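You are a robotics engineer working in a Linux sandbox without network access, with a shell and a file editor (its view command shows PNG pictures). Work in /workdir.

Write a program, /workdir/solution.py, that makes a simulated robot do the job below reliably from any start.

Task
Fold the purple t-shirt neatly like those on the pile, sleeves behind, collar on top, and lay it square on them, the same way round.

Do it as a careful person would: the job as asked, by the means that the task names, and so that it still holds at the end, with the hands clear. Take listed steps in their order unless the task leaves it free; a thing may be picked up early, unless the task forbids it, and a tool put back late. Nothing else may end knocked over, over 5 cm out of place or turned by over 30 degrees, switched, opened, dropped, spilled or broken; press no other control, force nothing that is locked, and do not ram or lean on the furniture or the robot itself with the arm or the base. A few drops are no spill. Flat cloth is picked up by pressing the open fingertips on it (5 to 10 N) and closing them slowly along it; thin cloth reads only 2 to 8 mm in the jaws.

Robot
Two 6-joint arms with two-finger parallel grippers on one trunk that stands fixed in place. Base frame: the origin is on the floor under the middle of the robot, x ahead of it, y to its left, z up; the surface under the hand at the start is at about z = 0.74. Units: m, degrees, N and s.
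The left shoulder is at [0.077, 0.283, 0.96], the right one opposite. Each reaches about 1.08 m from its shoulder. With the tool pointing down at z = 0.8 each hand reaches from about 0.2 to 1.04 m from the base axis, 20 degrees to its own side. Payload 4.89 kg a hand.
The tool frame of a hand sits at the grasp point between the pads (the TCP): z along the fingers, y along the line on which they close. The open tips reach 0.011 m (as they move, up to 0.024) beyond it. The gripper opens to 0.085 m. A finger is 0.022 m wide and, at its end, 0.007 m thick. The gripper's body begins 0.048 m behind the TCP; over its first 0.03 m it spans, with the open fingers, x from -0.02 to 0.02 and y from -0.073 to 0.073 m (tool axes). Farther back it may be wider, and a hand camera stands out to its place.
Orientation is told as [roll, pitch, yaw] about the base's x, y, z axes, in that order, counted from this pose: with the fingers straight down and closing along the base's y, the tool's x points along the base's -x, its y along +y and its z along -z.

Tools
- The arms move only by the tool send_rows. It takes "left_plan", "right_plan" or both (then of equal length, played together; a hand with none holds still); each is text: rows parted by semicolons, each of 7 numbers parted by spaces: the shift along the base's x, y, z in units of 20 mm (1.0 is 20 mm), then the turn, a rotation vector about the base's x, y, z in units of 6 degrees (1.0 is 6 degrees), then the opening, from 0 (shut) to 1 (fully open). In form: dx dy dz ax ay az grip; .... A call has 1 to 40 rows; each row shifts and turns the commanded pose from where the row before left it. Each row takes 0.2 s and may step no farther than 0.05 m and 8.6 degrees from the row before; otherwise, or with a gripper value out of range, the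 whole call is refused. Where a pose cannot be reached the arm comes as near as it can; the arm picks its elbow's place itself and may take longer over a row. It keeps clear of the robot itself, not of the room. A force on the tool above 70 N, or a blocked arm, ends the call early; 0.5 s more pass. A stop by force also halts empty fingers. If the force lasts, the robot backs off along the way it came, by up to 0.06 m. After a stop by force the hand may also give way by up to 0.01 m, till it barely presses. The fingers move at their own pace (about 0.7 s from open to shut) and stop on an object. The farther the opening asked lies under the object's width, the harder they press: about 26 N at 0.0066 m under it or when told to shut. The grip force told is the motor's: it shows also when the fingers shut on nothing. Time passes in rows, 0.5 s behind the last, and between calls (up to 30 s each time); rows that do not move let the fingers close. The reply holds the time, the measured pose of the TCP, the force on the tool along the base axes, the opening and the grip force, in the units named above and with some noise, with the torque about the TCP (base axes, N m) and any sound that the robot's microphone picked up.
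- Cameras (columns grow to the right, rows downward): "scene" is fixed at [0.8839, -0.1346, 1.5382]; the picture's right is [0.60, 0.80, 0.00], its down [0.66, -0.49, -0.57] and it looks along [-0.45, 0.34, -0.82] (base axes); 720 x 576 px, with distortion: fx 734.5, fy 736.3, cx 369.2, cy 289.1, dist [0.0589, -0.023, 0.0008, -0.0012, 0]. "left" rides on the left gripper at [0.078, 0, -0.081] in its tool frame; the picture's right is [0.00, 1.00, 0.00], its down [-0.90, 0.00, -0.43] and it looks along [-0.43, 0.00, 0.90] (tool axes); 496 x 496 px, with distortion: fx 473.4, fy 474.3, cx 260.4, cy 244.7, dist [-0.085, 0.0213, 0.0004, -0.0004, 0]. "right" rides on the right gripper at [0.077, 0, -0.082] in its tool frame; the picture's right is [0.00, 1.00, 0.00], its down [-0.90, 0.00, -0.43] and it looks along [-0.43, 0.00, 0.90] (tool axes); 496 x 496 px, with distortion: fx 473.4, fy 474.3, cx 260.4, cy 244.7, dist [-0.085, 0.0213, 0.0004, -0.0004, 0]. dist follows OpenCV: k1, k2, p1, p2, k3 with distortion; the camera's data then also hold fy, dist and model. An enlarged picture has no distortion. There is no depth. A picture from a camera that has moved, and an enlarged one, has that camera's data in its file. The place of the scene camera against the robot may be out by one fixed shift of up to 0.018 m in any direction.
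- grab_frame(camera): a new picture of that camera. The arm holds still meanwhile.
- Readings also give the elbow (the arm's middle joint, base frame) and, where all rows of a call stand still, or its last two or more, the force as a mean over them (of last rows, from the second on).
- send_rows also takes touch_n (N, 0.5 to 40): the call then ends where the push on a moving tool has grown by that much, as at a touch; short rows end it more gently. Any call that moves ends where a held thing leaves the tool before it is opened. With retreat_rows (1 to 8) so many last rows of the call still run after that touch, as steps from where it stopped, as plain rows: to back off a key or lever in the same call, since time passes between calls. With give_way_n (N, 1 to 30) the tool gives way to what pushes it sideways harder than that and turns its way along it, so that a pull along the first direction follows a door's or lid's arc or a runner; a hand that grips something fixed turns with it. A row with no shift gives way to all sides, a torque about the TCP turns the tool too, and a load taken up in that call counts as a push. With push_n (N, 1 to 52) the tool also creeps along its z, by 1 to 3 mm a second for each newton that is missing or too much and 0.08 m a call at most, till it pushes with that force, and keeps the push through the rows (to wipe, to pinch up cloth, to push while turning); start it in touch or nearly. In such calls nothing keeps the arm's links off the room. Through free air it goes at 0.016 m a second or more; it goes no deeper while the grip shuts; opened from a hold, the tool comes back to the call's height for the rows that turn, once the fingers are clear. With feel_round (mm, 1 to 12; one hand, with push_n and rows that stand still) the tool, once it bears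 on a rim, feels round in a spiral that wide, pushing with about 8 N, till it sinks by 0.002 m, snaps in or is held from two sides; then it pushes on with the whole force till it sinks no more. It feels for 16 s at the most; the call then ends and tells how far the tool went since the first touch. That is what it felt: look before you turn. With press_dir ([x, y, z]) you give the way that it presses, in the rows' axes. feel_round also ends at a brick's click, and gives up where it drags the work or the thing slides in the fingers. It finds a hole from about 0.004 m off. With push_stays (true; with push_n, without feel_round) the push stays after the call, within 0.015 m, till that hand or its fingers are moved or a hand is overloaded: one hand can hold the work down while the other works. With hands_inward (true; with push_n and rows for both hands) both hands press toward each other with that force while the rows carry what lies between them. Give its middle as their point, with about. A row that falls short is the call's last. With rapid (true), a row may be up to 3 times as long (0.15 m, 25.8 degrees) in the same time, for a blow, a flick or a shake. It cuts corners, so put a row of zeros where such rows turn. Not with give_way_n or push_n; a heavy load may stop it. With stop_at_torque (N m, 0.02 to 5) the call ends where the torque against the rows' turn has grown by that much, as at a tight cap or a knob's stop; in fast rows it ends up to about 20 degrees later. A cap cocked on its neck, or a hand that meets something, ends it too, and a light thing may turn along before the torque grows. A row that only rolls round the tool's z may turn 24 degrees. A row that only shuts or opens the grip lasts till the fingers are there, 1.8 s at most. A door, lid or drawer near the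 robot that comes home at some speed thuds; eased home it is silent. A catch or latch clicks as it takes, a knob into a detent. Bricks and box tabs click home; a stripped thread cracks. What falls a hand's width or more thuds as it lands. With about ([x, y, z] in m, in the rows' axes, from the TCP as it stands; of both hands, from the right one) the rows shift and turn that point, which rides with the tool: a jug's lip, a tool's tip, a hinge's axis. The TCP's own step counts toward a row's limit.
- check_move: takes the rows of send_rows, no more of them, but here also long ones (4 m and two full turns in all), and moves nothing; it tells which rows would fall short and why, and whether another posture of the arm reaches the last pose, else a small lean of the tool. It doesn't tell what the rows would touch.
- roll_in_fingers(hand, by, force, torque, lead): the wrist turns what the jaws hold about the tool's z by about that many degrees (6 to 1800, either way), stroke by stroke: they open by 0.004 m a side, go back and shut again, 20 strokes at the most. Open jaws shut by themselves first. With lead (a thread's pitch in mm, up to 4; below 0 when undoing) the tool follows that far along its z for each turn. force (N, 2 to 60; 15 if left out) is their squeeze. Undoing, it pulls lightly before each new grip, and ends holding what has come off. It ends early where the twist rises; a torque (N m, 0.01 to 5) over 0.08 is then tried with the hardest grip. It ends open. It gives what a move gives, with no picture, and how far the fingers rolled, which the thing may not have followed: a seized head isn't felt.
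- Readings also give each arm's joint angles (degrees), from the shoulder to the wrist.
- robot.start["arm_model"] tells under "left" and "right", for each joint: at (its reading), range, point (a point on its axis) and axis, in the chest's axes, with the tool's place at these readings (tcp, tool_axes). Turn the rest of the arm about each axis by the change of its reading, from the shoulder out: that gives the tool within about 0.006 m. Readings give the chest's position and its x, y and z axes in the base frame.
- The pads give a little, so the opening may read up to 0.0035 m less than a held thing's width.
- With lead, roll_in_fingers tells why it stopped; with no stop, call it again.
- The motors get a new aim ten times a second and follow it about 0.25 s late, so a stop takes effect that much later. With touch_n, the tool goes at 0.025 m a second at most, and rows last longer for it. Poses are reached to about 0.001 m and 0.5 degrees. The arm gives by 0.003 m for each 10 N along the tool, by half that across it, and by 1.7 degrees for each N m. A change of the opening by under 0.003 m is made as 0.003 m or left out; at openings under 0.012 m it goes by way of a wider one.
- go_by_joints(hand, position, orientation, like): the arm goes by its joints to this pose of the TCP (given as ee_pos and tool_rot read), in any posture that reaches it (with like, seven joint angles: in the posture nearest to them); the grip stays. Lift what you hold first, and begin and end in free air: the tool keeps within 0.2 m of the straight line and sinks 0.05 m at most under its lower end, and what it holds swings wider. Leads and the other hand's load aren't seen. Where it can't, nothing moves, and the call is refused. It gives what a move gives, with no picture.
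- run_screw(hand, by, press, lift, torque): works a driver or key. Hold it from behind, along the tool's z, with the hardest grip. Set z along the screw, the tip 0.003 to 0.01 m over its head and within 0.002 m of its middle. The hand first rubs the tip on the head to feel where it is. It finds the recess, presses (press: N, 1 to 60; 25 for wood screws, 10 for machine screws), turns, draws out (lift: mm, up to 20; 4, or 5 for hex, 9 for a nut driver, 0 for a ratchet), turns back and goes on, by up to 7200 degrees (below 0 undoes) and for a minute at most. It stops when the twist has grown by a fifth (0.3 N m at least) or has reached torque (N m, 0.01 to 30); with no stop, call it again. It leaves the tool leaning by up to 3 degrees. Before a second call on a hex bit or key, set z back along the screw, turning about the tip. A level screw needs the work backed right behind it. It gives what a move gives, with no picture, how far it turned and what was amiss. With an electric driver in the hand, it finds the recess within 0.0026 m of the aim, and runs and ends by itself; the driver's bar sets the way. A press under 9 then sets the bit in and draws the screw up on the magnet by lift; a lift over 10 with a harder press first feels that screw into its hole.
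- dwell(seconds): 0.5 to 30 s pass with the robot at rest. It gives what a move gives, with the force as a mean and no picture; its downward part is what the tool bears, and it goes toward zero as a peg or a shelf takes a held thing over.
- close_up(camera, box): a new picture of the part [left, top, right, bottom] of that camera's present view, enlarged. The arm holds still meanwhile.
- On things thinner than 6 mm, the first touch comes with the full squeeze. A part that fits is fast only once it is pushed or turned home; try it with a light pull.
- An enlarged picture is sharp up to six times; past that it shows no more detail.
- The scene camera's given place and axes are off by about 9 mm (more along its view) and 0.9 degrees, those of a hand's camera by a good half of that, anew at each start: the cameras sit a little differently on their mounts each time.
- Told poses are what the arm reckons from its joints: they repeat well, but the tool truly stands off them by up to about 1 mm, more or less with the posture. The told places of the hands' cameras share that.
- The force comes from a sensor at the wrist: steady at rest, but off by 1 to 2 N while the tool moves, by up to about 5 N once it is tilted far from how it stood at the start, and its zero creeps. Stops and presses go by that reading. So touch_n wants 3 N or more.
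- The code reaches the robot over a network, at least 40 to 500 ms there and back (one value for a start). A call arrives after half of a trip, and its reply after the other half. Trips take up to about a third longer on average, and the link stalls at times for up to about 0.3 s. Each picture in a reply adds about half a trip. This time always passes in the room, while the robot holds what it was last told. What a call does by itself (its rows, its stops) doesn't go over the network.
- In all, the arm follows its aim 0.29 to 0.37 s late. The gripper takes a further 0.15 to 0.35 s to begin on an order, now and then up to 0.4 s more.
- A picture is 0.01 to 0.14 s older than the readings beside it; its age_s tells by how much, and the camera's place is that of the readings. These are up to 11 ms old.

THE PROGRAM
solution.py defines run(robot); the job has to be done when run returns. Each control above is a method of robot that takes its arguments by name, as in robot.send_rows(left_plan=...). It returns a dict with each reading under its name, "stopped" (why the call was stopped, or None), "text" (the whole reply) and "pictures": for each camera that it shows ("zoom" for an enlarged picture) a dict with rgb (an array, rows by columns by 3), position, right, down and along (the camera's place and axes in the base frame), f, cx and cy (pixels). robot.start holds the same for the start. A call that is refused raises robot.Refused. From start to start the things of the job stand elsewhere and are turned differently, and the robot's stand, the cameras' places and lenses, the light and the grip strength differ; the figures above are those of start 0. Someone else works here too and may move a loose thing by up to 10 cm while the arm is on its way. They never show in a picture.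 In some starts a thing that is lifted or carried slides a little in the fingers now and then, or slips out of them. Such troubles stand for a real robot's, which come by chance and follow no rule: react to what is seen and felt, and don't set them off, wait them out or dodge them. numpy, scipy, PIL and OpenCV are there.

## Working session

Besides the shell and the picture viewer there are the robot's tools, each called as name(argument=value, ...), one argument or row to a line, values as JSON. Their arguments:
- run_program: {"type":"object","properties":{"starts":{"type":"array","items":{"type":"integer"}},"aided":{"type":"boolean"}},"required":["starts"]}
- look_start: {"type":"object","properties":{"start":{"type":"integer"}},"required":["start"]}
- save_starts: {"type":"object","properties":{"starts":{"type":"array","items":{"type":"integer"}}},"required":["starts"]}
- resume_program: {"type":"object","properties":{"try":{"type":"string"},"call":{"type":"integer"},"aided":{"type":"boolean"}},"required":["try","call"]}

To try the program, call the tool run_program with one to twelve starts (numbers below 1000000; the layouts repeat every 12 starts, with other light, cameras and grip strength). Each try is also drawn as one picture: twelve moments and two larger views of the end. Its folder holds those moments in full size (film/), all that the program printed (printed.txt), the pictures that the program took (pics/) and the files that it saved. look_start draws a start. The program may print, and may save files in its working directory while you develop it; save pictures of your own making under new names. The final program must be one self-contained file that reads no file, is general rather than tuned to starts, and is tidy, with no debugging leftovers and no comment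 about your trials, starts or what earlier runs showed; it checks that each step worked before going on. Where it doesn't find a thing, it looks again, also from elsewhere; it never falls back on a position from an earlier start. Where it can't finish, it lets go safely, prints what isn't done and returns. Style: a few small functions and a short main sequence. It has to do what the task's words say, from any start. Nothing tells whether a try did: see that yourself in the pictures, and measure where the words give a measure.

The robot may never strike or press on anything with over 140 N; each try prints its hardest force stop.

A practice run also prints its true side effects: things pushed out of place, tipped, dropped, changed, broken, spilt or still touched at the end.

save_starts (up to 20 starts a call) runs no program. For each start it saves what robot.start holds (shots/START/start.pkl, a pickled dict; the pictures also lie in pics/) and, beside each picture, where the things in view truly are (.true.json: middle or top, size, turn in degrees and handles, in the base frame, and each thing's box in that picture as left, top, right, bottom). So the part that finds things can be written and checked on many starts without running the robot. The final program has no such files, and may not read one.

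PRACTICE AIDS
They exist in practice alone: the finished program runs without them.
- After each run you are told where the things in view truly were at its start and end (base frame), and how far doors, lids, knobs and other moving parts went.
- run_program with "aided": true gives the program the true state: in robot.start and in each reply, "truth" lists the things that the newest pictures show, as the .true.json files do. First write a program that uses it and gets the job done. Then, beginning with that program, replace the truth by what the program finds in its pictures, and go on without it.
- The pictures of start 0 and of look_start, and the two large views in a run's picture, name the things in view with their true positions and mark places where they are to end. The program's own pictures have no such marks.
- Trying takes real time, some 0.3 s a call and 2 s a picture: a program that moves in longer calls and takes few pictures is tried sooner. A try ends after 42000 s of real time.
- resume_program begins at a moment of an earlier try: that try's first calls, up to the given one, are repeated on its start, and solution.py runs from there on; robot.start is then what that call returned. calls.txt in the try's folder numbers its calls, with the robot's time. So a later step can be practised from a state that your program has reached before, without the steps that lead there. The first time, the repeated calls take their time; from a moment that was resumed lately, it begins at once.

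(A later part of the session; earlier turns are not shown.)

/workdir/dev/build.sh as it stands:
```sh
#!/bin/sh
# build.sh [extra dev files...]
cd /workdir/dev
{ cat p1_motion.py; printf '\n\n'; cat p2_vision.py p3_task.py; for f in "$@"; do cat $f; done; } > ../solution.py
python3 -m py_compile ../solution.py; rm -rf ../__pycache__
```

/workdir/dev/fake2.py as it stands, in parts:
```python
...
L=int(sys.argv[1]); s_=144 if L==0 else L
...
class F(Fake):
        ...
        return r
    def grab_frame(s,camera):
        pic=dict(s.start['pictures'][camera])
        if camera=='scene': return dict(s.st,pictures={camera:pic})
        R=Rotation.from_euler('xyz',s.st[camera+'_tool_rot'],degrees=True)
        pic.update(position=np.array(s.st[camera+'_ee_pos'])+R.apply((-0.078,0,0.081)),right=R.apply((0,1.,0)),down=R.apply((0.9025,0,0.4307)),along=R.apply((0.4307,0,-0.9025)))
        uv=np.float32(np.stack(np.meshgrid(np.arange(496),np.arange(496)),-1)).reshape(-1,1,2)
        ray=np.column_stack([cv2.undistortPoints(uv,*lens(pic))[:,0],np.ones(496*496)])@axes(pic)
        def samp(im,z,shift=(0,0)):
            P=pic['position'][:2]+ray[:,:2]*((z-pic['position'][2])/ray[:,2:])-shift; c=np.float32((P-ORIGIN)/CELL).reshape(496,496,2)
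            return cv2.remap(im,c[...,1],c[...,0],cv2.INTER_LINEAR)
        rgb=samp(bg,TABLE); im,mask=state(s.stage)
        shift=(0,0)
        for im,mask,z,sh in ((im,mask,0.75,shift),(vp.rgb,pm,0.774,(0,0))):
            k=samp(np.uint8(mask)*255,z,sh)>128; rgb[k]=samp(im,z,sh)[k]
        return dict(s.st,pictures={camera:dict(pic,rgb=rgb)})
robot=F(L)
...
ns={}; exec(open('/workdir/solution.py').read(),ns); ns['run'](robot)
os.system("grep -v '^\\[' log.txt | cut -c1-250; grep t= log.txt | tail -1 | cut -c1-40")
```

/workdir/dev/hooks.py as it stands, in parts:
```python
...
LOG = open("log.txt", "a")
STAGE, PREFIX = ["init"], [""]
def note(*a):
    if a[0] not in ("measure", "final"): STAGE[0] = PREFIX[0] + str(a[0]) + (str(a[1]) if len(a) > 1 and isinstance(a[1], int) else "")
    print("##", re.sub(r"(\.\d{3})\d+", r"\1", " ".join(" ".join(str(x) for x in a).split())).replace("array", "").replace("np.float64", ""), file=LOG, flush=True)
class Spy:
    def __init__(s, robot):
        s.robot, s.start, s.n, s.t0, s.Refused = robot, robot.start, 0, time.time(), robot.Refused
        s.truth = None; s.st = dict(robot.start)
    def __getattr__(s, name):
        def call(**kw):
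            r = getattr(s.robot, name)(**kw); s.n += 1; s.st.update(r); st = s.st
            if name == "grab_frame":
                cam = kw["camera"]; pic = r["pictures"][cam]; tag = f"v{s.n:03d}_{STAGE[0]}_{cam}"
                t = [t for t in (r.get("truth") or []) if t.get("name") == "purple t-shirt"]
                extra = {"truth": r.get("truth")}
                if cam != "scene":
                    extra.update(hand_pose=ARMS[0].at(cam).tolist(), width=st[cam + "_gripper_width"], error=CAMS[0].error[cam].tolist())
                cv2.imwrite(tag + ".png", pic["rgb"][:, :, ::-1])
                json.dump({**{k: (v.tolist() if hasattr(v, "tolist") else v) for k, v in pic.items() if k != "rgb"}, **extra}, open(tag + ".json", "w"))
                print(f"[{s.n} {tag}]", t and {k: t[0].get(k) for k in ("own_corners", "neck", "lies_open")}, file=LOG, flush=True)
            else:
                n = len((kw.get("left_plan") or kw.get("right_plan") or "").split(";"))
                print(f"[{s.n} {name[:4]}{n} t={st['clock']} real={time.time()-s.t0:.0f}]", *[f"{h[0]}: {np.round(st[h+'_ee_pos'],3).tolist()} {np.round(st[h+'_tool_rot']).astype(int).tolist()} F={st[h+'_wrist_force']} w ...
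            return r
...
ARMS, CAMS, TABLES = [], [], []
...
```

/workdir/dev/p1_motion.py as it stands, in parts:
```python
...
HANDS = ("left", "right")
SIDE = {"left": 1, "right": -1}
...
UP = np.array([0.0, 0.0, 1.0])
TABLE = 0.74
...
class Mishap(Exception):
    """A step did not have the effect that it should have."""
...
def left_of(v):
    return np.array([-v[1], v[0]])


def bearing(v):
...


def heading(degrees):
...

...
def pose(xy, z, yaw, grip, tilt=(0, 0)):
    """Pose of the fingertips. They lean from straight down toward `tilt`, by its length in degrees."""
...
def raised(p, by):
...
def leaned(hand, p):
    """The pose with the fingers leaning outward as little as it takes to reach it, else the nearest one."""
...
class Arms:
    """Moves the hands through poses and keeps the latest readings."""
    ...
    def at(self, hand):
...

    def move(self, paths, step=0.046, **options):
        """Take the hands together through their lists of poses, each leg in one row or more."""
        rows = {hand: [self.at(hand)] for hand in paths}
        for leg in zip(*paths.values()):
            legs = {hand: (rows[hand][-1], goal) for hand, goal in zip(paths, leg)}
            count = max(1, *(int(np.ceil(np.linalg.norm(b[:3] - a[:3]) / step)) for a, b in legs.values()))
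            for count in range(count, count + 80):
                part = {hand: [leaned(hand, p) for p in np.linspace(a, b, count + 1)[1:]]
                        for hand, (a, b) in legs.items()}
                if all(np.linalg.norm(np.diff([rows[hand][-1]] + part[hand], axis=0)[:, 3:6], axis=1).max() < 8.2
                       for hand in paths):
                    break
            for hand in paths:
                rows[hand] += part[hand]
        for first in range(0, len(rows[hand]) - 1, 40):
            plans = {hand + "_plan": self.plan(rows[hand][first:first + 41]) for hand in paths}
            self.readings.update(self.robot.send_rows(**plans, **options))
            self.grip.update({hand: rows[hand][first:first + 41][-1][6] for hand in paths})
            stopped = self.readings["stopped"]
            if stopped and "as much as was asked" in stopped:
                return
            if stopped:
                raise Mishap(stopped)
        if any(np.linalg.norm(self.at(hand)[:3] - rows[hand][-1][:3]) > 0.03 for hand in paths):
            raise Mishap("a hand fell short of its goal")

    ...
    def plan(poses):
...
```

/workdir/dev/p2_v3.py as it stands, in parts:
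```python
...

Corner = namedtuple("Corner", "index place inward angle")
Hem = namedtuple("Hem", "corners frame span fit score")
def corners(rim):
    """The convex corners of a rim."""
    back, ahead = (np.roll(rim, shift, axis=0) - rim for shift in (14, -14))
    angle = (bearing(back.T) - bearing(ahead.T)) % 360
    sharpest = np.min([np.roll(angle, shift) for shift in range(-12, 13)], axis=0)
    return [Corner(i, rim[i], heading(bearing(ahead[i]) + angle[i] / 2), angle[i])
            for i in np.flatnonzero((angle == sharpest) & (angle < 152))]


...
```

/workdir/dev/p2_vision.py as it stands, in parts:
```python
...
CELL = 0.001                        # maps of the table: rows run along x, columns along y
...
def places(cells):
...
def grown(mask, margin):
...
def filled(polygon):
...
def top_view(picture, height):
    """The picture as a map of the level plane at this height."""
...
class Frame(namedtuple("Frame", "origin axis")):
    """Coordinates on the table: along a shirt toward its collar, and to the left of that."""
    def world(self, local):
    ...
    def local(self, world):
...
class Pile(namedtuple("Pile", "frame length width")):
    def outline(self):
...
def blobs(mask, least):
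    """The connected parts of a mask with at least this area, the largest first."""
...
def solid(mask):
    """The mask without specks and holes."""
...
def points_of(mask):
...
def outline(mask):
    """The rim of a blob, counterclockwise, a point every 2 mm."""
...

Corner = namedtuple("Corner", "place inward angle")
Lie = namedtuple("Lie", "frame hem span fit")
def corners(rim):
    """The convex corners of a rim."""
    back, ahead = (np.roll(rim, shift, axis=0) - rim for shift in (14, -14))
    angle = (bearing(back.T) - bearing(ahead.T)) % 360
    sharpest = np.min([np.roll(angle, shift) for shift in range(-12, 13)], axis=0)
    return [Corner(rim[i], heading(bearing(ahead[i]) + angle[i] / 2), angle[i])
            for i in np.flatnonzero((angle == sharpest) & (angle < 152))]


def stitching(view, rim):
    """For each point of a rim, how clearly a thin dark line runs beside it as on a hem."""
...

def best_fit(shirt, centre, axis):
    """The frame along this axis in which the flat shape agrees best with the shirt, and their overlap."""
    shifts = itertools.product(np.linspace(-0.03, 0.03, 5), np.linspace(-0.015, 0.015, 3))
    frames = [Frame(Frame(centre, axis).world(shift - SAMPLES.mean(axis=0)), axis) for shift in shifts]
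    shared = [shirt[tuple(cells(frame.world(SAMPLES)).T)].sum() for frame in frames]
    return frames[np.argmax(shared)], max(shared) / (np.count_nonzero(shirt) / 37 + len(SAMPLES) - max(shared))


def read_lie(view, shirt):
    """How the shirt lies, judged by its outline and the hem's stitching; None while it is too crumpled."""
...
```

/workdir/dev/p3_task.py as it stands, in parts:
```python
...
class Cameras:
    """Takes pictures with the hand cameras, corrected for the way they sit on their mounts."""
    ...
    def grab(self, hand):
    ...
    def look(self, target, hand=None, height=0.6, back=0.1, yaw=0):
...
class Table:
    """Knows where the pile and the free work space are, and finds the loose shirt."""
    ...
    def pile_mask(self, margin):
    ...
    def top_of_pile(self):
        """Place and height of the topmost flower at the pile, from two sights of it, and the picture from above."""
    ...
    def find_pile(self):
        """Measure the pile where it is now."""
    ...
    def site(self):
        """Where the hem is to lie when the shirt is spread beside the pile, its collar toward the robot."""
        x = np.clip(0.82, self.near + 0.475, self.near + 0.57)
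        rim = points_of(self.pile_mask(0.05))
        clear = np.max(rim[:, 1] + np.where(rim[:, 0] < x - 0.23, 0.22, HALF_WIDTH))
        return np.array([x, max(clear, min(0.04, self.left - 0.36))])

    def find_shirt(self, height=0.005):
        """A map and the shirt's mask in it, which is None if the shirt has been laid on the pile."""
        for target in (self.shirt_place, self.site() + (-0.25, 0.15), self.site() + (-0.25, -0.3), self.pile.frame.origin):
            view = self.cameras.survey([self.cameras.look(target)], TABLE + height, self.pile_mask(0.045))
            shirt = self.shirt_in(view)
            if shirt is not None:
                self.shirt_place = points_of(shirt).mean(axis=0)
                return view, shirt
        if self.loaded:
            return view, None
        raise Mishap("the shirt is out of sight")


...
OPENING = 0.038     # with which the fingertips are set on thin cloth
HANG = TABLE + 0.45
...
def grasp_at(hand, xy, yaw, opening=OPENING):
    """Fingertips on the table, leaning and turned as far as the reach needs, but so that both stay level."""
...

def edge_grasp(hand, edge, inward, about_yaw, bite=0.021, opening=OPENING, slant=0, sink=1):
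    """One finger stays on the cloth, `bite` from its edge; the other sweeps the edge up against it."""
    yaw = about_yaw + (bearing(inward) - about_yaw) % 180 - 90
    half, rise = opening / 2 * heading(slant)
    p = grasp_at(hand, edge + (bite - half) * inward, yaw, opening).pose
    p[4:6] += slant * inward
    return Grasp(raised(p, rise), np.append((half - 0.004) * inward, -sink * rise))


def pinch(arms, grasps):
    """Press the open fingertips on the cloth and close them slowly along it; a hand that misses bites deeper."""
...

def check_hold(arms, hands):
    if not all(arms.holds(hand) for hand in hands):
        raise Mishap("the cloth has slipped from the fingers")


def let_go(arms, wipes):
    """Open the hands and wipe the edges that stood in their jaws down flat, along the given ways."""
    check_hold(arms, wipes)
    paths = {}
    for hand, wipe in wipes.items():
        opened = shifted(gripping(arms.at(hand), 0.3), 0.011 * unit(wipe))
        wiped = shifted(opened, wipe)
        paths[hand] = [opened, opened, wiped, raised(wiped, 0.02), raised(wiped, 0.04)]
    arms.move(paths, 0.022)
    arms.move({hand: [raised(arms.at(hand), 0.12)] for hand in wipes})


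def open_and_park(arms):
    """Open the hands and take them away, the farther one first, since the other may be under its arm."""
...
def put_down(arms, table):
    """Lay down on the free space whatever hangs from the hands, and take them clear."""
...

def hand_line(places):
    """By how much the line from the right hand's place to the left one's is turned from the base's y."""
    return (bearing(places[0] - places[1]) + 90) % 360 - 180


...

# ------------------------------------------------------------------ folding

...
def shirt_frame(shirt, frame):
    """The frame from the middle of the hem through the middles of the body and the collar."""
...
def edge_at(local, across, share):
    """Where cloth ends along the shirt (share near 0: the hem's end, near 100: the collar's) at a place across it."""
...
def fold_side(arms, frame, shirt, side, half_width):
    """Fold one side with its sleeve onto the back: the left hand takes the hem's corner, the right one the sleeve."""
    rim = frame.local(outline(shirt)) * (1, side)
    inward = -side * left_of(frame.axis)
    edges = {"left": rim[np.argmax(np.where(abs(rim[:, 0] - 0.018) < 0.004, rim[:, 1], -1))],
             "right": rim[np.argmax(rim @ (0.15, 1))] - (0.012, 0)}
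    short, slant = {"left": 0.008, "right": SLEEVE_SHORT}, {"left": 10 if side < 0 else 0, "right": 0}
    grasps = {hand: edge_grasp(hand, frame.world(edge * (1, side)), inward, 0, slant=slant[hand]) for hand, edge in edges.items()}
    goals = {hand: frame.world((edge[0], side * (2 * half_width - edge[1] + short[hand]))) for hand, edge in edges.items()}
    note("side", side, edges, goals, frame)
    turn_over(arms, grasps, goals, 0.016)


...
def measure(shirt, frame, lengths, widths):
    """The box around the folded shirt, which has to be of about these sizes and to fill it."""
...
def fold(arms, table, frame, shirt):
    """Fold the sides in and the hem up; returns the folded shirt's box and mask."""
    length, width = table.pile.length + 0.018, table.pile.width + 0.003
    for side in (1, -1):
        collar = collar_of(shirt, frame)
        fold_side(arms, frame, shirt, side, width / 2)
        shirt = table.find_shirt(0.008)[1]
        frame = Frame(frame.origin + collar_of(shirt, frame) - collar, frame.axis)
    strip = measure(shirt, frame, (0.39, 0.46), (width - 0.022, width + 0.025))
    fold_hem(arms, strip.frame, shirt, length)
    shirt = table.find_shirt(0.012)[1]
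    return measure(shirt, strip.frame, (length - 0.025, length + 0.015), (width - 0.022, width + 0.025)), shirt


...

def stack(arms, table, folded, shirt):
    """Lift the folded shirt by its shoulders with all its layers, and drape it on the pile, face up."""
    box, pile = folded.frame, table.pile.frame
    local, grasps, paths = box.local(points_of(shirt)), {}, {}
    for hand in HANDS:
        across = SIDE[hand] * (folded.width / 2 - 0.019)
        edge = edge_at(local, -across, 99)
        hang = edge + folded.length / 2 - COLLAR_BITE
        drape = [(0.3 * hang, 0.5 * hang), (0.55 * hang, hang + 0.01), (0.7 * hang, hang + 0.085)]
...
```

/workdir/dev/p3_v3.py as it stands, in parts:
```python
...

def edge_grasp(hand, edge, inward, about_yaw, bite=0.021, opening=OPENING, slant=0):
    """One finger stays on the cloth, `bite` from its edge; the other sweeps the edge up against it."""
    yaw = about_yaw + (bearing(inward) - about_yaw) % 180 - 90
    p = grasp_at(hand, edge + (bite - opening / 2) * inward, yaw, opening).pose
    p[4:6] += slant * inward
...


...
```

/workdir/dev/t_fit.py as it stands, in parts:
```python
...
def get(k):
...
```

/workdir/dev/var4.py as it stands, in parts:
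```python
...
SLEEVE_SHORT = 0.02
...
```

View /tmp/a.png

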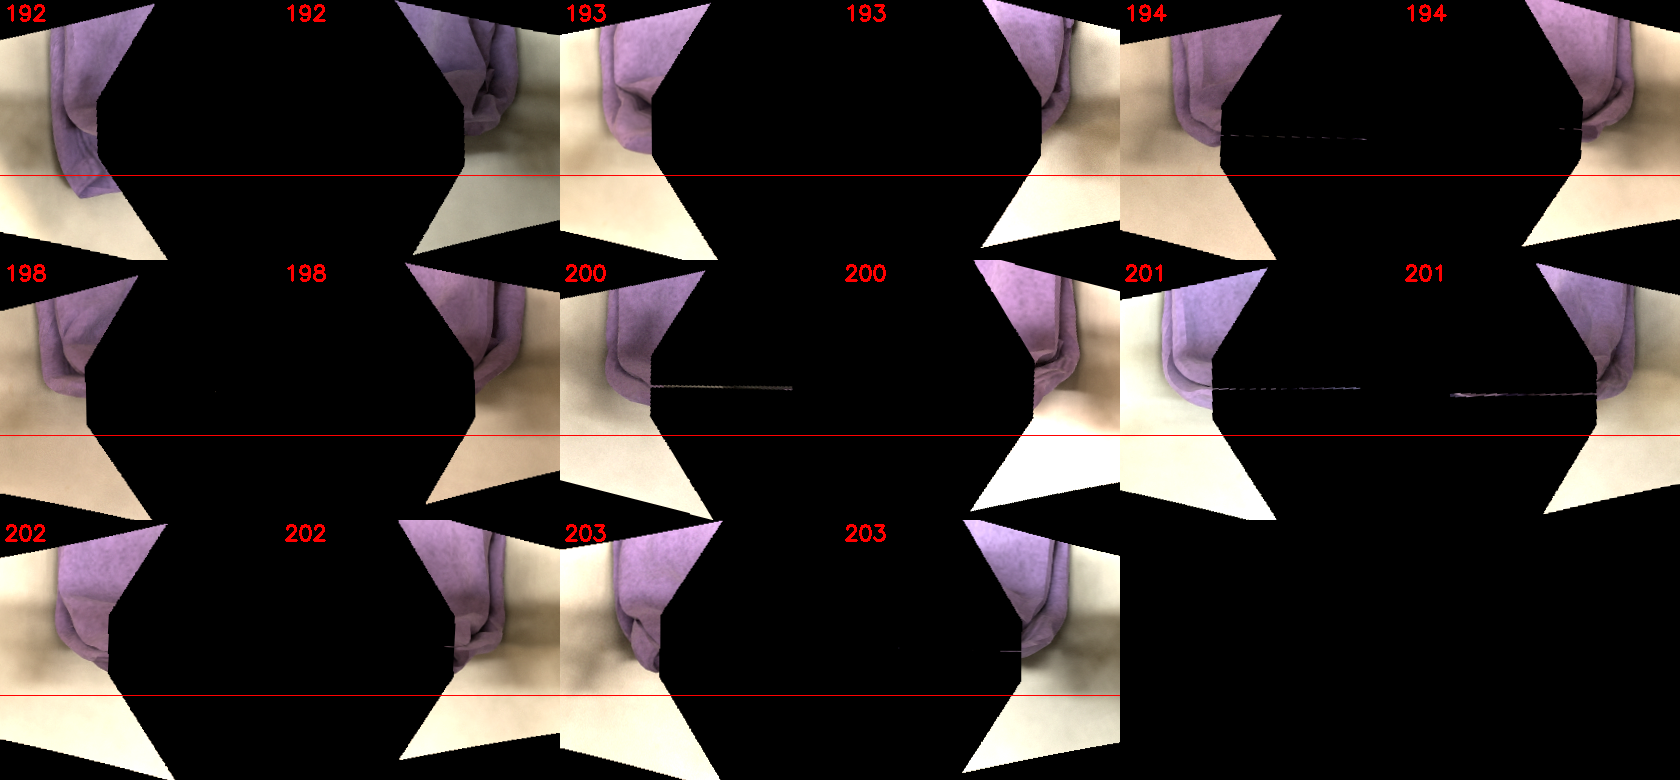

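```bash
cd /workdir/dev; for p in p1_motion p2_vision p3_task; do cp $p.py ${p%%_*}_v4.py; done
python3 - <<'E'
import re
def sub(f,a,b,n=1):
    s=open(f).read(); assert s.count(a)>=1,(f,a); open(f,'w').write(s.replace(a,b,n))
def between(f,a,b,new):
    s=open(f).read(); i=s.index(a); j=s.index(b,i) if b else len(s); open(f,'w').write(s[:i]+new+s[j:])
P1,P2,P3='p1_motion.py','p2_vision.py','p3_task.py'
sub(P1,'''    def move(self, paths, step=0.046, **options):''','''    def can(self, paths):
        """Whether the hands can go through these poses together without the robot meeting itself."""
        plans = {hand + "_plan": self.plan([self.at(hand)] + [leaned(hand, p) for p in path]) for hand, path in paths.items()}
        with suppress(self.robot.Refused):
            return "fall short" not in self.robot.check_move(**plans)["text"]
        return False

    def move(self, paths, step=0.046, **options):''')
sub(P2,'''Corner = namedtuple("Corner", "place inward angle")''','''Corner = namedtuple("Corner", "index place inward angle")''')
sub(P2,'''return [Corner(rim[i], heading''','''return [Corner(i, rim[i], heading''')
sub(P2,'''def best_fit(''','''def stitched_edge(view, rim):
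    """The two corners between which a crumpled shirt shows a straight piece of hem, if it does."""
    stitches, found = stitching(view, rim), []
    for a, b in itertools.permutations(corners(rim), 2):
        count, span = (b.index - a.index) % len(rim), np.linalg.norm(a.place - b.place)
        if 0.18 < span < 0.34 and count * 0.002 < 1.1 * span:
            found.append((np.roll(stitches, -a.index)[:count].mean(), [a, b]))
    score, pair = max(found, key=lambda item: item[0], default=(0, None))
    return pair if score > 0.68 else None


def best_fit(''')
sub(P3,'''        return np.array([x, max(clear, min(0.04, self.left - 0.36))])
''','''        return np.array([x, max(clear, min(x - 0.78, self.left - 0.24))])

    def run(self, angle=0):
        """The way along which the shirt is draped: straight ahead to the site, or across the free space."""
        x, y = self.site()
        if not angle:
            return Frame(np.array([x - 0.46, y]), heading(0))
        return Frame(np.array([max(0.82, x) - 0.85 + 0.00715 * angle, min(y, self.left - 0.36) - 0.225 * heading(angle)[1]]), heading(angle))
''')
sub(P3,'''    arms.move(paths, 0.022)
    arms.move({hand: [raised(arms.at(hand), 0.12)] for hand in wipes})
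''','''    arms.move(paths, 0.022)
    with suppress(Mishap):
        arms.move({hand: [raised(arms.at(hand), 0.12)] for hand in wipes})
''')
between(P3,'def hand_line(places):','# ------------------------------------------------------------------ folding','''Hold = namedtuple("Hold", "kind places run flips")


def hand_line(places):
    """By how much the line from the right hand's place to the left one's is turned from the base's y."""
    return (bearing(places[0] - places[1]) + 90) % 360 - 180


def drape_plan(hold, width=None):
    """The grasps of a hold, and the hands' paths from there: six poses up to where the shirt hangs, three down."""
    run, yaw, gap = hold.run, hand_line(hold.places), np.linalg.norm(hold.places[0] - hold.places[1])
    turn = -90 * np.copysign(1, yaw + bearing(run.axis)) if hold.flips else 0
    stations = [(*run.world((along, 0)), z, bearing(run.axis), width or min(gap, 0.38) - 0.015)
                for along, z in ((0.12, HANG), (0, HANG - 0.015), (0.4, TABLE + 0.036), (0.46, TABLE + 0.011))]
    stations[:1] = np.linspace((*np.mean(hold.places, axis=0), TABLE + 0.1, yaw, gap - 0.005), stations[0], 6)
    grasps = {hand: edge_grasp(hand, place - 0.011 * heading(yaw), heading(yaw), yaw + turn) if hold.flips else grasp_at(hand, place, yaw)
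              for hand, place in zip(HANDS, hold.places)}
    return grasps, {hand: [pose((x, y) + SIDE[hand] * apart / 2 * heading(angle + 90), z, angle + turn, 0)
                           for x, y, z, angle, apart in stations] for hand in HANDS}


def can_take(arms, table, hold):
    """Whether the hands can pinch the places of a hold and go through with it."""
    on_table = all(x > table.near + 0.012 and y < table.left - 0.012 for x, y in hold.places)
    if on_table and abs(hand_line(hold.places)) < 130 and np.linalg.norm(hold.places[0] - hold.places[1]) > 0.16:
        with suppress(Mishap):
            return can_follow(arms, *drape_plan(hold))
    return False


def lay_out(arms, table, hold):
    """Lift the shirt by two places, stretch it between the hands and drape it along a run on the table."""
    grasps, paths = drape_plan(hold)
    pinch(arms, grasps)
    arms.move({hand: path[:6] for hand, path in paths.items()})
    arms.move({hand: path[5:6] for hand, path in drape_plan(hold, 0.4)[1].items()}, touch_n=3)
    check_hold(arms, HANDS)
    width = np.linalg.norm(arms.at("left")[:2] - arms.at("right")[:2]) - 0.002
    arms.move({hand: path[6:] for hand, path in drape_plan(hold, width)[1].items()})
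    let_go(arms, {hand: hold.run.world((0.03, 0) if hold.flips else (0.005, 0.03 * SIDE[hand])) - hold.run.origin for hand in HANDS})
    table.shirt_place = hold.run.world((0.25, 0))


def face_up(view, shirt):
    return np.sum(shirt & ~view.purple & ~grown(~shirt, 0.01)) * CELL ** 2 > 0.0008


def holds_on(table, view, shirt, lie, last):
    """Ways to lift the shirt, the most useful first, given the kind of the last hold."""
    def in_order(places):
        return sorted(places, key=lambda place: -bearing(place + (0.6, 0)))

    rim, up, found = outline(shirt), face_up(view, shirt), []
    if lie:
        hem = lie.hem + [0.011 * (lie.frame.axis - side * left_of(lie.frame.axis)) for side in (1, -1)]
        shoulders = [rim[np.argmin(np.linalg.norm(rim - lie.frame.world((0.4, across)), axis=1))] - 0.022 * lie.frame.axis
                     for across in (0.11, -0.11)]
        found = [Hold("hem", hem[::1 if up else -1], table.run(), up)]
        others = [Hold("shoulders", in_order(shoulders), table.run(angle), False) for angle in (72, 0) if last != "shoulders"]
        found = others + found if last == "hem" else found + others
    elif edge := stitched_edge(view, rim):
        ends = [tip.place + 0.016 * tip.inward for tip in edge]
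        found = [Hold("edge", ends[::1 if flips else -1], table.run(), flips) for flips in (up, not up) if last != "edge"]
    pairs = [pair for pair in itertools.combinations(corners(rim), 2) if np.linalg.norm(pair[0].place - pair[1].place) < 0.38]
    pairs.sort(key=lambda pair: 0.001 * (pair[0].angle + pair[1].angle) - np.linalg.norm(pair[0].place - pair[1].place))
    return found + [Hold("tips", in_order([tip.place + 0.021 * tip.inward for tip in pair]), table.run(angle), False)
                    for pair in pairs for angle in (58, 0)]


def drag_out(arms, table, place, level):
    """Lift the shirt with one hand and drape it on the free space."""
    hand = "left" if place[1] > 0.05 else "right"
    open_and_park(arms)
    grasp = grasp_at(hand, place, 0)
    pinch(arms, {hand: grasp._replace(pose=raised(grasp.pose, level - TABLE))})
    arms.move({hand: [raised(arms.at(hand), 0.1)]})
    put_down(arms, table)


def lies_flat(view, shirt, lie):
    """Whether the shirt lies open on its face, at full length, with its collar toward the robot."""
    length = np.ptp(lie.frame.local(outline(shirt))[:, 0])
    return lie.fit > 0.87 and lie.span > 0.265 and length > 0.415 and lie.frame.axis[0] < -0.96 and not face_up(view, shirt)


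def spread(arms, table):
    """Drape the shirt until it lies flat; returns its frame and mask."""
    last, failures = None, 0
    for attempt in range(ROUNDS):
        view, shirt = table.find_shirt()
        try:
            if shirt is None:
                note("offpile", attempt)
                drag_out(arms, table, table.pile.frame.world((0.088 - 0.06 * (failures % 3), 0)), table.pile_top + 0.02)
                continue
            lie = read_lie(view, shirt)
            if lie and lies_flat(view, shirt, lie):
                note("spread", attempt, lie, view, shirt, None)
                table.loaded = False
                return shirt_frame(shirt, lie.frame), shirt
            holds = (hold for hold in holds_on(table, view, shirt, lie, last) if can_take(arms, table, hold))
            hold = next(itertools.islice(holds, failures // 2, None), None)
            note("spread", attempt, lie, view, shirt, hold or "drag")
            if hold:
                lay_out(arms, table, hold)
            else:
                inner = points_of(shirt & ~grown(~shirt, 0.018))
                drag_out(arms, table, inner[np.argmin(np.linalg.norm(inner - table.site() + (0.25, 0), axis=1))], TABLE + 0.01)
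            last, failures = hold and hold.kind, 0
        except Mishap as mishap:
            note("mishap", mishap)
            put_down(arms, table)
            failures += 1
    raise Mishap("the shirt did not come to lie flat")


''')
sub(P3,'''def check_hold(arms, hands):''','''def can_follow(arms, grasps, paths):
    return arms.can({hand: [raised(grasp.pose, 0.06), grasp.pose] + paths[hand] for hand, grasp in grasps.items()})


def check_hold(arms, hands):''')
sub(P3,'''    short, slant = {"left": 0.008, "right": SLEEVE_SHORT}, {"left": 10 if side < 0 else 0, "right": 0}
    grasps = {hand: edge_grasp(hand, frame.world(edge * (1, side)), inward, 0, slant=slant[hand]) for hand, edge in edges.items()}
''','''    short, slant = {"left": 0.008, "right": 0.02}, {"left": 10 if side < 0 else 0, "right": 0}
    grasps = {hand: edge_grasp(hand, frame.world(edge * (1, side)), inward, 0, slant=slant[hand]) for hand, edge in edges.items()}
    lean = np.clip(1.5 * grasps["left"].pose[4], 0, 34)     # keeps the right wrist under the left forearm
    grasps["right"].pose[[2, 4]] += 0.011 * heading(lean)[1], lean
''')
sub(P3,'opening=OPENING, slant=0, sink=1):','opening=OPENING, slant=0):')
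sub(P3,'-sink * rise','-rise')
sub(P3,'table.pile.width + 0.003','table.pile.width - 0.001')
sub(P3,'''    strip = measure(shirt, frame, (0.39, 0.46), (width - 0.022, width + 0.025))''','''    strip = measure(shirt, frame, (0.39, 0.46), (width - 0.02, width + 0.028))''')
sub(P3,'''(length - 0.025, length + 0.015), (width - 0.022, width + 0.025)), shirt''','''(length - 0.025, length + 0.015), (width - 0.016, width + 0.03)), shirt''')
between(P3,'def stack(arms, table, folded, shirt):',None,'''def carry_plan(hand, table, folded, shirt, slant, trail):
    """A hand's grasp through all layers at a shoulder, its path up and onto the pile, and its bite."""
    box, pile = folded.frame, table.pile.frame
    across = SIDE[hand] * (folded.width / 2 - 0.019)
    edge = edge_at(box.local(points_of(shirt)), -across, 99)
    bite = np.clip(edge - folded.length / 2 + 0.068, 0.042, 0.056)
    hang = edge - bite + folded.length / 2
    lean = leaned(hand, pose(pile.world((hang - folded.length / 2, across)), table.pile_top + 0.03, 0, 0))[4:6] @ left_of(pile.axis)
    turn = 90 * SIDE[hand] * (1 if abs(lean) > 20 else -1)
    grasp = edge_grasp(hand, box.world((edge, -across)), -box.axis, turn, bite, (bite + 0.006) / heading(slant)[0], slant)
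    grasp.pose[[2, 4, 5]] += 0.011 * abs(heading(lean)[1]), *-lean * left_of(box.axis)
    up = [(0.3 * hang, 0.5 * hang), (0.55 * hang, hang + 0.01), (0.7 * hang, hang + 0.085)]
    down = [(-0.02, hang + 0.05, 1), (-0.02, hang, 1), (0.03, hang - 0.02, 1), (0.5 * hang + 0.01, 0.65 * hang + 0.01, 0.5),
            (0.8 * hang + 0.005, 0.3 * hang + 0.015, 0), (hang + 0.008, 0.03, 0)]
    path = [pose(box.world((edge - bite - along, -across)), TABLE + z, grasp.pose[3], 0, -lean * left_of(box.axis)) for along, z in up]
    path += [pose(pile.world((along - folded.length / 2 - 0.009, across)), table.pile_top + z, bearing(pile.axis) + turn, 0,
                  lean * left_of(pile.axis) - share * trail * pile.axis) for along, z, share in down]
    return grasp, path


def carry_plans(arms, table, folded, shirt):
    """The grasps and paths of both hands, with the fingers slanted as far as the robot's own body lets them."""
    for slant, trail in itertools.product(SLANTS, (0, 32, 42)):
        plans = zip(*(carry_plan(hand, table, folded, shirt, slant, trail) for hand in HANDS))
        grasps, paths = (dict(zip(HANDS, part)) for part in plans)
        if can_follow(arms, grasps, paths):
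            note("stack", (slant, trail), grasps)
            return grasps, paths
    raise Mishap("the hands cannot both reach the pile")


def all_layers_held(arms, table, box):
    """With the collar's end lifted, no layer may lie beyond the fingers, and both jaws have to be well filled."""
    for hand in HANDS:
        cloth = Frame(arms.at(hand)[:2], box.axis).local(points_of(top_view(table.cameras.grab(hand), TABLE).purple))
        left_lying = np.sum((abs(cloth[:, 0] - 0.07) < 0.038) & (abs(cloth[:, 1]) < 0.18)) * CELL ** 2
        note("layers", hand, left_lying, arms.readings[hand + "_gripper_width"])
        if left_lying > 0.0002 or arms.readings[hand + "_gripper_width"] < 0.0049:
            return False
    return True


def lift(arms, table, folded, shirt):
    """Take up the collar's end with all its layers, else put it back and try again; returns the hands' paths from there."""
    for _ in range(3):
        grasps, paths = carry_plans(arms, table, folded, shirt)
        pinch(arms, grasps)
        arms.move({hand: path[:1] for hand, path in paths.items()})
        note("lift")
        if all_layers_held(arms, table, folded.frame):
            return {hand: path[1:] for hand, path in paths.items()}
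        arms.move({hand: [pose(grasp.pose[:2] + grasp.sweep[:2] + 0.008 * folded.frame.axis, TABLE + 0.025, grasp.pose[3], 0, paths[hand][0][4:6])]
                   for hand, grasp in grasps.items()}, 0.025)
        let_go(arms, dict.fromkeys(HANDS, 0.06 * folded.frame.axis))
        note("back")
        shirt = table.find_shirt(0.012)[1]
        folded = measure(shirt, folded.frame, (folded.length - 0.02, folded.length + 0.02), (folded.width - 0.015, folded.width + 0.015))
    raise Mishap("the fingers did not take all layers")


def stack(arms, table, folded, shirt):
    """Lift the folded shirt by its shoulders, which turns it face up, and drape it on the pile."""
    table.find_pile()
    paths = lift(arms, table, folded, shirt)
    table.loaded = True
    arms.move({hand: path[:3] for hand, path in paths.items()})
    check_hold(arms, HANDS)
    note("over")
    arms.move({hand: path[3:] for hand, path in paths.items()}, 0.025)
    let_go(arms, dict.fromkeys(HANDS, 0.06 * table.pile.frame.axis))


def check_stack(table):
    """The shirt has to lie flat on the pile with its print up and in place, and within the pile's outline."""
    note("done")
    flower, top, picture = table.top_of_pile()
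    if flower is None:
        raise Mishap("the shirt does not show its front on the pile")
    pile = table.pile
    cloth = max(blobs(solid(top_view(picture, table.pile_top + 0.02).purple), 0.001), key=lambda blob: np.sum(blob & table.pile_mask(0)))
    local, (along, across) = pile.frame.local(points_of(cloth)), pile.frame.local(flower)
    note("final", np.round([along, across, top - table.pile_top], 3), local.min(axis=0).round(3), local.max(axis=0).round(3))
    if not (abs(along + 0.029) < 0.018 and abs(across) < 0.025 and 0.012 < top - table.pile_top < 0.048):
        raise Mishap("the shirt does not lie smooth and square on the pile")
    if np.any(abs(local).max(axis=0) > (pile.length / 2 + 0.03, pile.width / 2 + 0.026)):
        raise Mishap("the shirt hangs over the edge of the pile")


def run(robot):
    arms = Arms(robot)
    table = Table(Cameras(arms))
    note("table", table.pile, table.pile_top, table.near, table.left, table.site())
    try:
        stack(arms, table, *fold(arms, table, *spread(arms, table)))
        check_stack(table)
    except Mishap as mishap:
        note("mishap", mishap)
        put_down(arms, table)
    after(arms, table)
''')
sub(P3,'''its path up and onto the pile, and its bite."""''','''and its path up and onto the pile."""''')
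sub('hooks.py','''def note(*a):
''','''def note(*a):
    if a[0] == "spread":
        _, n, lie, view, shirt, hold = a
        a = ("spread", n, "[%s%s]" % ("%.3f %.3f %.3f %d" % (lie.fit, lie.span, np.ptp(lie.frame.local(outline(shirt))[:, 0]), bearing(lie.frame.axis)) if lie else "-", " UP" * face_up(view, shirt)),
             "flat" if hold is None else hold if hold == "drag" else hold.kind + str(round(bearing(hold.run.axis))) + "F" * bool(hold.flips), hold)
''')
sub('hooks.py','''if a[0] not in ("measure", "final")''','''if a[0] not in ("measure", "final", "layers")''')
sub('hooks.py','''            r = getattr(s.robot, name)(**kw); s.n += 1; s.st.update(r); st = s.st
''','''            r = getattr(s.robot, name)(**kw); s.n += 1
            if name == "check_move":
                if "fall short" in r["text"]: print(f"[{s.n} check]", re.findall(r"\\(row [^;]*", r["text"]), file=LOG, flush=True)
                return r
            s.st.update(r); st = s.st
''')
sub('hooks.py','for k in ("own_corners", "neck", "lies_open")','for k in ("own_corners", "neck", "lies_open", "top_z")')
E
cat > var5.py <<'E'


k = K % 12
ROUNDS = 7
SLANTS = [(32, 24), (40, 32, 24)][k % 2]
_note = note
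def note(*a):
    _note(*a)
    if a[0] in ("over", "missed"):
        for cam in HANDS: ARMS[0].robot.grab_frame(camera=cam)
def after(arms, table):
    if table.loaded:
        table.cameras.look(table.pile.frame.origin, "right", 0.27, 0.18, 70)
        if k % 3 != 1:
            with suppress(Mishap):
                PREFIX[0] = "pat"
                f = table.pile.frame
                for along in (0.03, -0.01, -0.05):
                    p = pose(f.world((along, 0)), table.pile_top + 0.06, bearing(f.axis), 0.7)
                    arms.move({"right": [p]})
                    arms.move({"right": [raised(p, -0.055)]}, 0.02, touch_n=5)
                arms.move({"right": [raised(p, 0.03)]})
                check_stack(table)
    PREFIX[0] = "re"
    spread(arms, table)
E
cat > brief.py <<'E'
import sys,glob,re
for d in sorted(glob.glob(f'/workdir/runs/{sys.argv[1]}_start*'),key=lambda d:int(d.split('start')[-1])):
    out=[]; L=open(d+'/log.txt').read().split('\n')
    for i,l in enumerate(L):
        if l.startswith('Traceback'): out.append('TB:'+[x for x in L if x][-1][:80])
        if not l.startswith('##'): continue
        w=l.split()
        if w[1]=='spread': out.append('S'+''.join(re.match(r'## spread (\d+) (\[.*?\]) (\S+)',l).groups()).replace('0.','.'))
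        elif w[1]=='measure': 
            n=[float(x) for x in re.findall(r'-?\d+\.\d*(?:e[-+]\d+)?',l)]; out.append('M(%.3f %.3f %.2f %.0f c%.3f)'%(*n[:4],n[5]))
        elif w[1]=='stack': out.append('stack'+w[2]+w[3])
        elif w[1]=='layers': out.append('L'+re.findall(r'w=([\d.]+)',[x for x in L[:i] if 'w=' in x][-1])[w[2]=='right']+('!' if float(w[3])>0 else ''))
        elif w[1] in('final','mishap','missed','offpile','back'): out.append(re.sub(r'[()]','',l[3:])[:90])
    print(d.split('start')[-1],' '.join(out),re.findall(r't=(\S+) real=(\d+)','\n'.join(L))[-1])
E
grep -n "check_move" -A6 fake.py; ./build.sh hooks.py var5.py; (timeout 500 python3 fake2.py 3 | head -40)
```

```text
## table Pile(frame=Frame(origin=([ 0.623, -0.248]), axis=([0.998, 0.051])), length=(0.213), width=(0.178)) 0.773 0.406 0.538 [0.881 0.114 ]
Traceback (most recent call last):
  File "<string>", line 1024, in run
  File "<string>", line 969, in run
  File "<string>", line 767, in spread
  File "<string>", line 766, in <genexpr>
  File "<string>", line 692, in can_take
  File "<string>", line 615, in can_follow
  File "<string>", line 110, in can
  File "<string>", line 995, in call
AttributeError: 'F' object has no attribute 'check_move'
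[37 send10 t=39.9 real=3] l: [0.604, 0.0
 run
  File "<string>", line 767, in spread
  File "<string>", line 766, in <genexpr>
  File "<string>", line 692, in can_take
  File "<string>", line 615, in can_follow
  File "<string>", line 110, in can
  File "<string>", line 995, in call
AttributeError: 'F' object has no attribute 'check_move'
```

```bash
cd /workdir/dev; python3 - <<'E'
s=open('fake2.py').read()
s=s.replace('''    def grab_frame(s,camera):''','''    def check_move(s,**kw):
        for p in kw.values():
            R=np.array([[float(x) for x in r.split()] for r in p.split(';')]); assert len(R)<=40
            tot=np.linalg.norm(R[:,:3],axis=1).sum()*0.02; turn=np.linalg.norm(R[:,3:6],axis=1).sum()*6
            if tot>3 or turn>500: print('check totals',tot,turn)
        return {'text':'every row is in reach'}
    def grab_frame(s,camera):''')
s=s.replace("cut -c1-250","cut -c1-200 | head -24")
open('fake2.py','w').write(s)
E
(timeout 500 python3 fake2.py 3 > /tmp/f3.txt 2>&1 &  timeout 500 python3 fake2.py 8 > /tmp/f8.txt 2>&1; wait); cat /tmp/f3.txt /tmp/f8.txt
```

```text
## table Pile(frame=Frame(origin=([ 0.623, -0.248]), axis=([0.998, 0.051])), length=(0.213), width=(0.178)) 0.773 0.406 0.538 [0.881 0.114 ]
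Traceback (most recent call last):
  File "<string>", line 1024, in run
  File "<string>", line 969, in run
  File "<string>", line 768, in spread
  File "<string>", line 1034, in note
  File "<string>", line 985, in note
TypeError: can't multiply sequence by non-int of type 'numpy.bool'
[37 send10 t=39.9 real=6] l: [0.604, 0.0
Traceback (most recent call last):
  File "<string>", line 1024, in run
  File "<string>", line 969, in run
  File "<string>", line 768, in spread
  File "<string>", line 1034, in note
  File "<string>", line 985, in note
TypeError: can't multiply sequence by non-int of type 'numpy.bool'

## table Pile(frame=Frame(origin=([ 0.379, -0.364]), axis=([ 0.911, -0.411])), length=(0.213), width=(0.178)) 0.774 0.235 0.538 [0.805 0.033 ]
Traceback (most recent call last):
  File "<string>", line 1024, in run
  File "<string>", line 969, in run
  File "<string>", line 768, in spread
  File "<string>", line 1034, in note
  File "<string>", line 985, in note
TypeError: can't multiply sequence by non-int of type 'numpy.bool'
[37 send11 t=41.3 real=6] l: [0.431, -0.
Traceback (most recent call last):
  File "<string>", line 1024, in run
  File "<string>", line 969, in run
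  File "<string>", line 768, in spread
  File "<string>", line 1034, in note
  File "<string>", line 985, in note
TypeError: can't multiply sequence by non-int of type 'numpy.bool'
```

```bash
cd /workdir/dev; cat > ed.py <<'E'
def sub(f,a,b,n=1):
    s=open(f).read(); assert s.count(a)>=1,(f,a); open(f,'w').write(s.replace(a,b,n))
def between(f,a,b,new):
    s=open(f).read(); i=s.index(a); j=s.index(b,i) if b else len(s); open(f,'w').write(s[:i]+new+s[j:])
P1,P2,P3='p1_motion.py','p2_vision.py','p3_task.py'
E
python3 - <<'E'
from ed import *
sub('hooks.py','" UP" * face_up(view, shirt)','" UP" * bool(face_up(view, shirt))')
between(P3,'''        if not angle:
            return Frame(np.array([x - 0.46''','''    def find_shirt''','''        if angle:
            x, y = max(x, 0.82), min(y, self.left - 0.36)
        back, right = {0: (0.46, 0), 58: (0.435, 0.19), 72: (0.335, 0.23)}[angle]
        return Frame(np.array([x - back, y - right]), heading(angle))

''')
sub(P3,'min(x - 0.78, self.left - 0.24)','min(max(0.04, x - 0.78), self.left - 0.24)')
E
./build.sh hooks.py var5.py; (timeout 500 python3 fake2.py 3 > /tmp/f3.txt 2>&1 &  timeout 500 python3 fake2.py 8 > /tmp/f8.txt 2>&1; wait); cat /tmp/f3.txt /tmp/f8.txt
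```

```text
## table Pile(frame=Frame(origin=([ 0.623, -0.248]), axis=([0.998, 0.051])), length=(0.213), width=(0.178)) 0.773 0.406 0.538 [0.881 0.114 ]
## spread 0 [-] tips58 Hold(kind='tips', places=[([0.672, 0.149]), ([ 0.723, -0.069])], run=Frame(origin=([ 0.446, -0.076 ]), axis=([0.529, 0.848 ])), flips=False)
## spread 1 [0.787 0.204 0.422 80] hem0 Hold(kind='hem', places=([[6.781e-01, 2.910e-03], [4.958e-01, 2.954e-04]]), run=Frame(origin=([0.421, 0.114 ]), axis=([1., 0.])), flips=np.False_)
## spread 2 [0.917 0.274 0.442 180] flat None
## side 1 {'left': ([0.020, 0.143]), 'right': ([0.305, 0.183])} {'left': ([0.863, 0.072]), 'right': ([0.577, 0.088])} Frame(origin=([0.882, 0.115]), axis=([-0.999, -0.038]))
## side -1 {'left': ([0.020, 0.081]), 'right': ([0.367, 0.093])} {'left': ([0.859 , 0.218]), 'right': ([0.511, 0.205])} Frame(origin=([0.883, 0.114]), axis=([-0.999, -0.038]))
## measure [ 0.42 0.191 0.99 -179.793] [0.201 0.005]
## hem 0.215 -0.001 0.001 {'left': ([0.538, 0.169]), 'right': ([0.528, 0.033])} Frame(origin=([0.676, 0.103]), axis=([-0.999, -0.003]))
## measure [ 0.216 0.191 0.976 -179.293] [0.097 0.004]
## stack (40, 0) {'left': Grasp(pose=([ 0.509, 0.179, 0.762 , -89.292, 39.996, 0.493, 0.839]), sweep=([ 0.023, 0.000, -0.022 ])), 'right': Grasp(pose=([5.082e-01, 2.608e-02, 7.653e-01, 9.070e+01, 3.99
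## lift
## layers left 0.004 0.004
## back
## mishap the shirt is out of sight
Traceback (most recent call last):
  File "<string>", line 1025, in run
  File "<string>", line 975, in run
  File "<string>", line 1052, in after
  File "<string>", line 756, in spread
  File "<string>", line 568, in find_shirt
Mishap: the shirt is out of sight
[115 send2 t=180.6 real=14] l: [0.42, 0.
Traceback (most recent call last):
  File "<string>", line 1025, in run
  File "<string>", line 975, in run
  File "<string>", line 1052, in after
  File "<string>", line 756, in spread
  File "<string>", line 568, in find_shirt
Mishap: the shirt is out of sight

## table Pile(frame=Frame(origin=([ 0.379, -0.364]), axis=([ 0.911, -0.411])), length=(0.213), width=(0.178)) 0.774 0.235 0.538 [0.805 0.04 ]
## spread 0 [-] tips58 Hold(kind='tips', places=[([0.476, 0.080]), ([ 0.545, -0.133])], run=Frame(origin=([ 0.385, -0.15 ]), axis=([0.529, 0.848 ])), flips=False)
## spread 1 [0.786 0.203 0.416 90] hem0 Hold(kind='hem', places=([[ 0.598, -0.073], [ 0.418 , -0.071]]), run=Frame(origin=([0.345, 0.04 ]), axis=([1., 0.])), flips=np.False_)
## spread 2 [0.916 0.272 0.441 180] flat None
## side 1 {'left': ([0.021, 0.144]), 'right': ([0.304, 0.182])} {'left': ([ 0.786 , -0.001]), 'right': ([0.502, 0.014])} Frame(origin=([0.806, 0.041]), axis=([-0.999, -0.039]))
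## side -1 {'left': ([0.020, 0.081]), 'right': ([0.368, 0.093])} {'left': ([0.782 , 0.143]), 'right': ([0.435, 0.130])} Frame(origin=([0.807, 0.040]), axis=([-0.999, -0.039]))
## measure [ 0.42 0.191 0.989 -179.763] [0.201 0.005]
## hem 0.215 -0.000 0.001 {'left': ([0.462, 0.096]), 'right': ([ 0.453, -0.040])} Frame(origin=([0.600, 0.029]), axis=([-0.999, -0.004]))
## measure [ 0.216 0.191 0.979 -178.763] [0.097 0.004]
## stack (32, 0) {'left': Grasp(pose=([ 0.432 , 0.104, 0.757, -88.762, 31.992, 0.690, 0.782]), sweep=([ 0.024, 0.000, -0.017])), 'right': Grasp(pose=([ 4.332e-01, -4.887e-02, 7.588e-01, 9.123e+01, 3.1
## lift
## layers left 0.004 0.004
## back
## mishap the shirt is out of sight
Traceback (most recent call last):
  File "<string>", line 1025, in run
  File "<string>", line 975, in run
  File "<string>", line 1052, in after
  File "<string>", line 756, in spread
  File "<string>", line 568, in find_shirt
Mishap: the shirt is out of sight
[115 send5 t=179.2 real=13] l: [0.42, 0.
Traceback (most recent call last):
  File "<string>", line 1025, in run
  File "<string>", line 975, in run
  File "<string>", line 1052, in after
  File "<string>", line 756, in spread
  File "<string>", line 568, in find_shirt
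Mishap: the shirt is out of sight
```

```bash
cd /workdir/dev; cat > t_len.py <<'E'
exec(open('/workdir/dev/t_fit.py').read().split("MODEL=")[0])
for k in S:
    if k[0][:3] not in('015','017'): continue
    v,sh,oc,neck,op=get(k)
    if op<0.8: continue
    L=read_lie(v,sh)
    if L and L.frame.axis[0]<-0.9: print(k[0][9:],k[1],op,'fit %.3f span %.3f len %.3f area %.3f'%(L.fit,L.span,np.ptp(L.frame.local(outline(sh))[:,0]),sh.sum()*1e-6))
E
python3 t_len.py; cat >> var5.py <<'E'
_alh, FORCED = all_layers_held, []
def all_layers_held(*a):
    ok = _alh(*a)
    if k in (1, 6, 10) and not FORCED:
        FORCED.append(1); return False
    return ok
E
```

```text
181 spread1 0.89 fit 0.903 span 0.264 len 0.439 area 0.132
182 spread1 0.86 fit 0.895 span 0.302 len 0.439 area 0.129
183 spread1 0.88 fit 0.917 span 0.295 len 0.443 area 0.134
184 spread1 0.91 fit 0.939 span 0.309 len 0.438 area 0.137
185 spread1 0.89 fit 0.930 span 0.288 len 0.436 area 0.135
186 spread1 0.91 fit 0.933 span 0.292 len 0.449 area 0.138
188 spread1 0.91 fit 0.947 span 0.313 len 0.437 area 0.137
189 spread1 0.89 fit 0.909 span 0.311 len 0.451 area 0.135
190 spread1 0.89 fit 0.921 span 0.313 len 0.434 area 0.134
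191 spread1 0.87 fit 0.912 span 0.282 len 0.441 area 0.133
192 spread1 0.88 fit 0.915 span 0.283 len 0.443 area 0.132
192 respread3 0.8 fit 0.802 span 0.263 len 0.429 area 0.119
192 respread4 0.86 fit 0.900 span 0.276 len 0.432 area 0.128
193 spread1 0.84 fit 0.881 span 0.276 len 0.447 area 0.128
194 spread1 0.89 fit 0.919 span 0.299 len 0.444 area 0.135
195 spread1 0.86 fit 0.897 span 0.309 len 0.443 area 0.131
196 respread3 0.91 fit 0.933 span 0.316 len 0.439 area 0.138
197 spread1 0.87 fit 0.919 span 0.293 len 0.434 area 0.132
198 spread1 0.89 fit 0.928 span 0.305 len 0.439 area 0.136
198 respread4 0.89 fit 0.928 span 0.276 len 0.447 area 0.134
199 spread1 0.83 fit 0.883 span 0.257 len 0.441 area 0.126
199 respread1 0.8 fit 0.849 span 0.288 len 0.418 area 0.119
199 respread2 0.82 fit 0.874 span 0.300 len 0.402 area 0.124
199 respread3 0.86 fit 0.898 span 0.303 len 0.407 area 0.129
200 spread1 0.91 fit 0.935 span 0.314 len 0.433 area 0.136
200 respread3 0.87 fit 0.915 span 0.286 len 0.444 area 0.131
201 spread1 0.87 fit 0.920 span 0.301 len 0.438 area 0.132
201 respread2 0.82 fit 0.883 span 0.292 len 0.445 area 0.125
202 spread1 0.89 fit 0.906 span 0.315 len 0.435 area 0.134
203 spread1 0.89 fit 0.918 span 0.304 len 0.435 area 0.133
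```

```bash
cd /workdir/dev; sed -i 's/length > 0.415/length > 0.424/' p3_task.py; ./build.sh hooks.py var5.py
```

```text
(no output)
```

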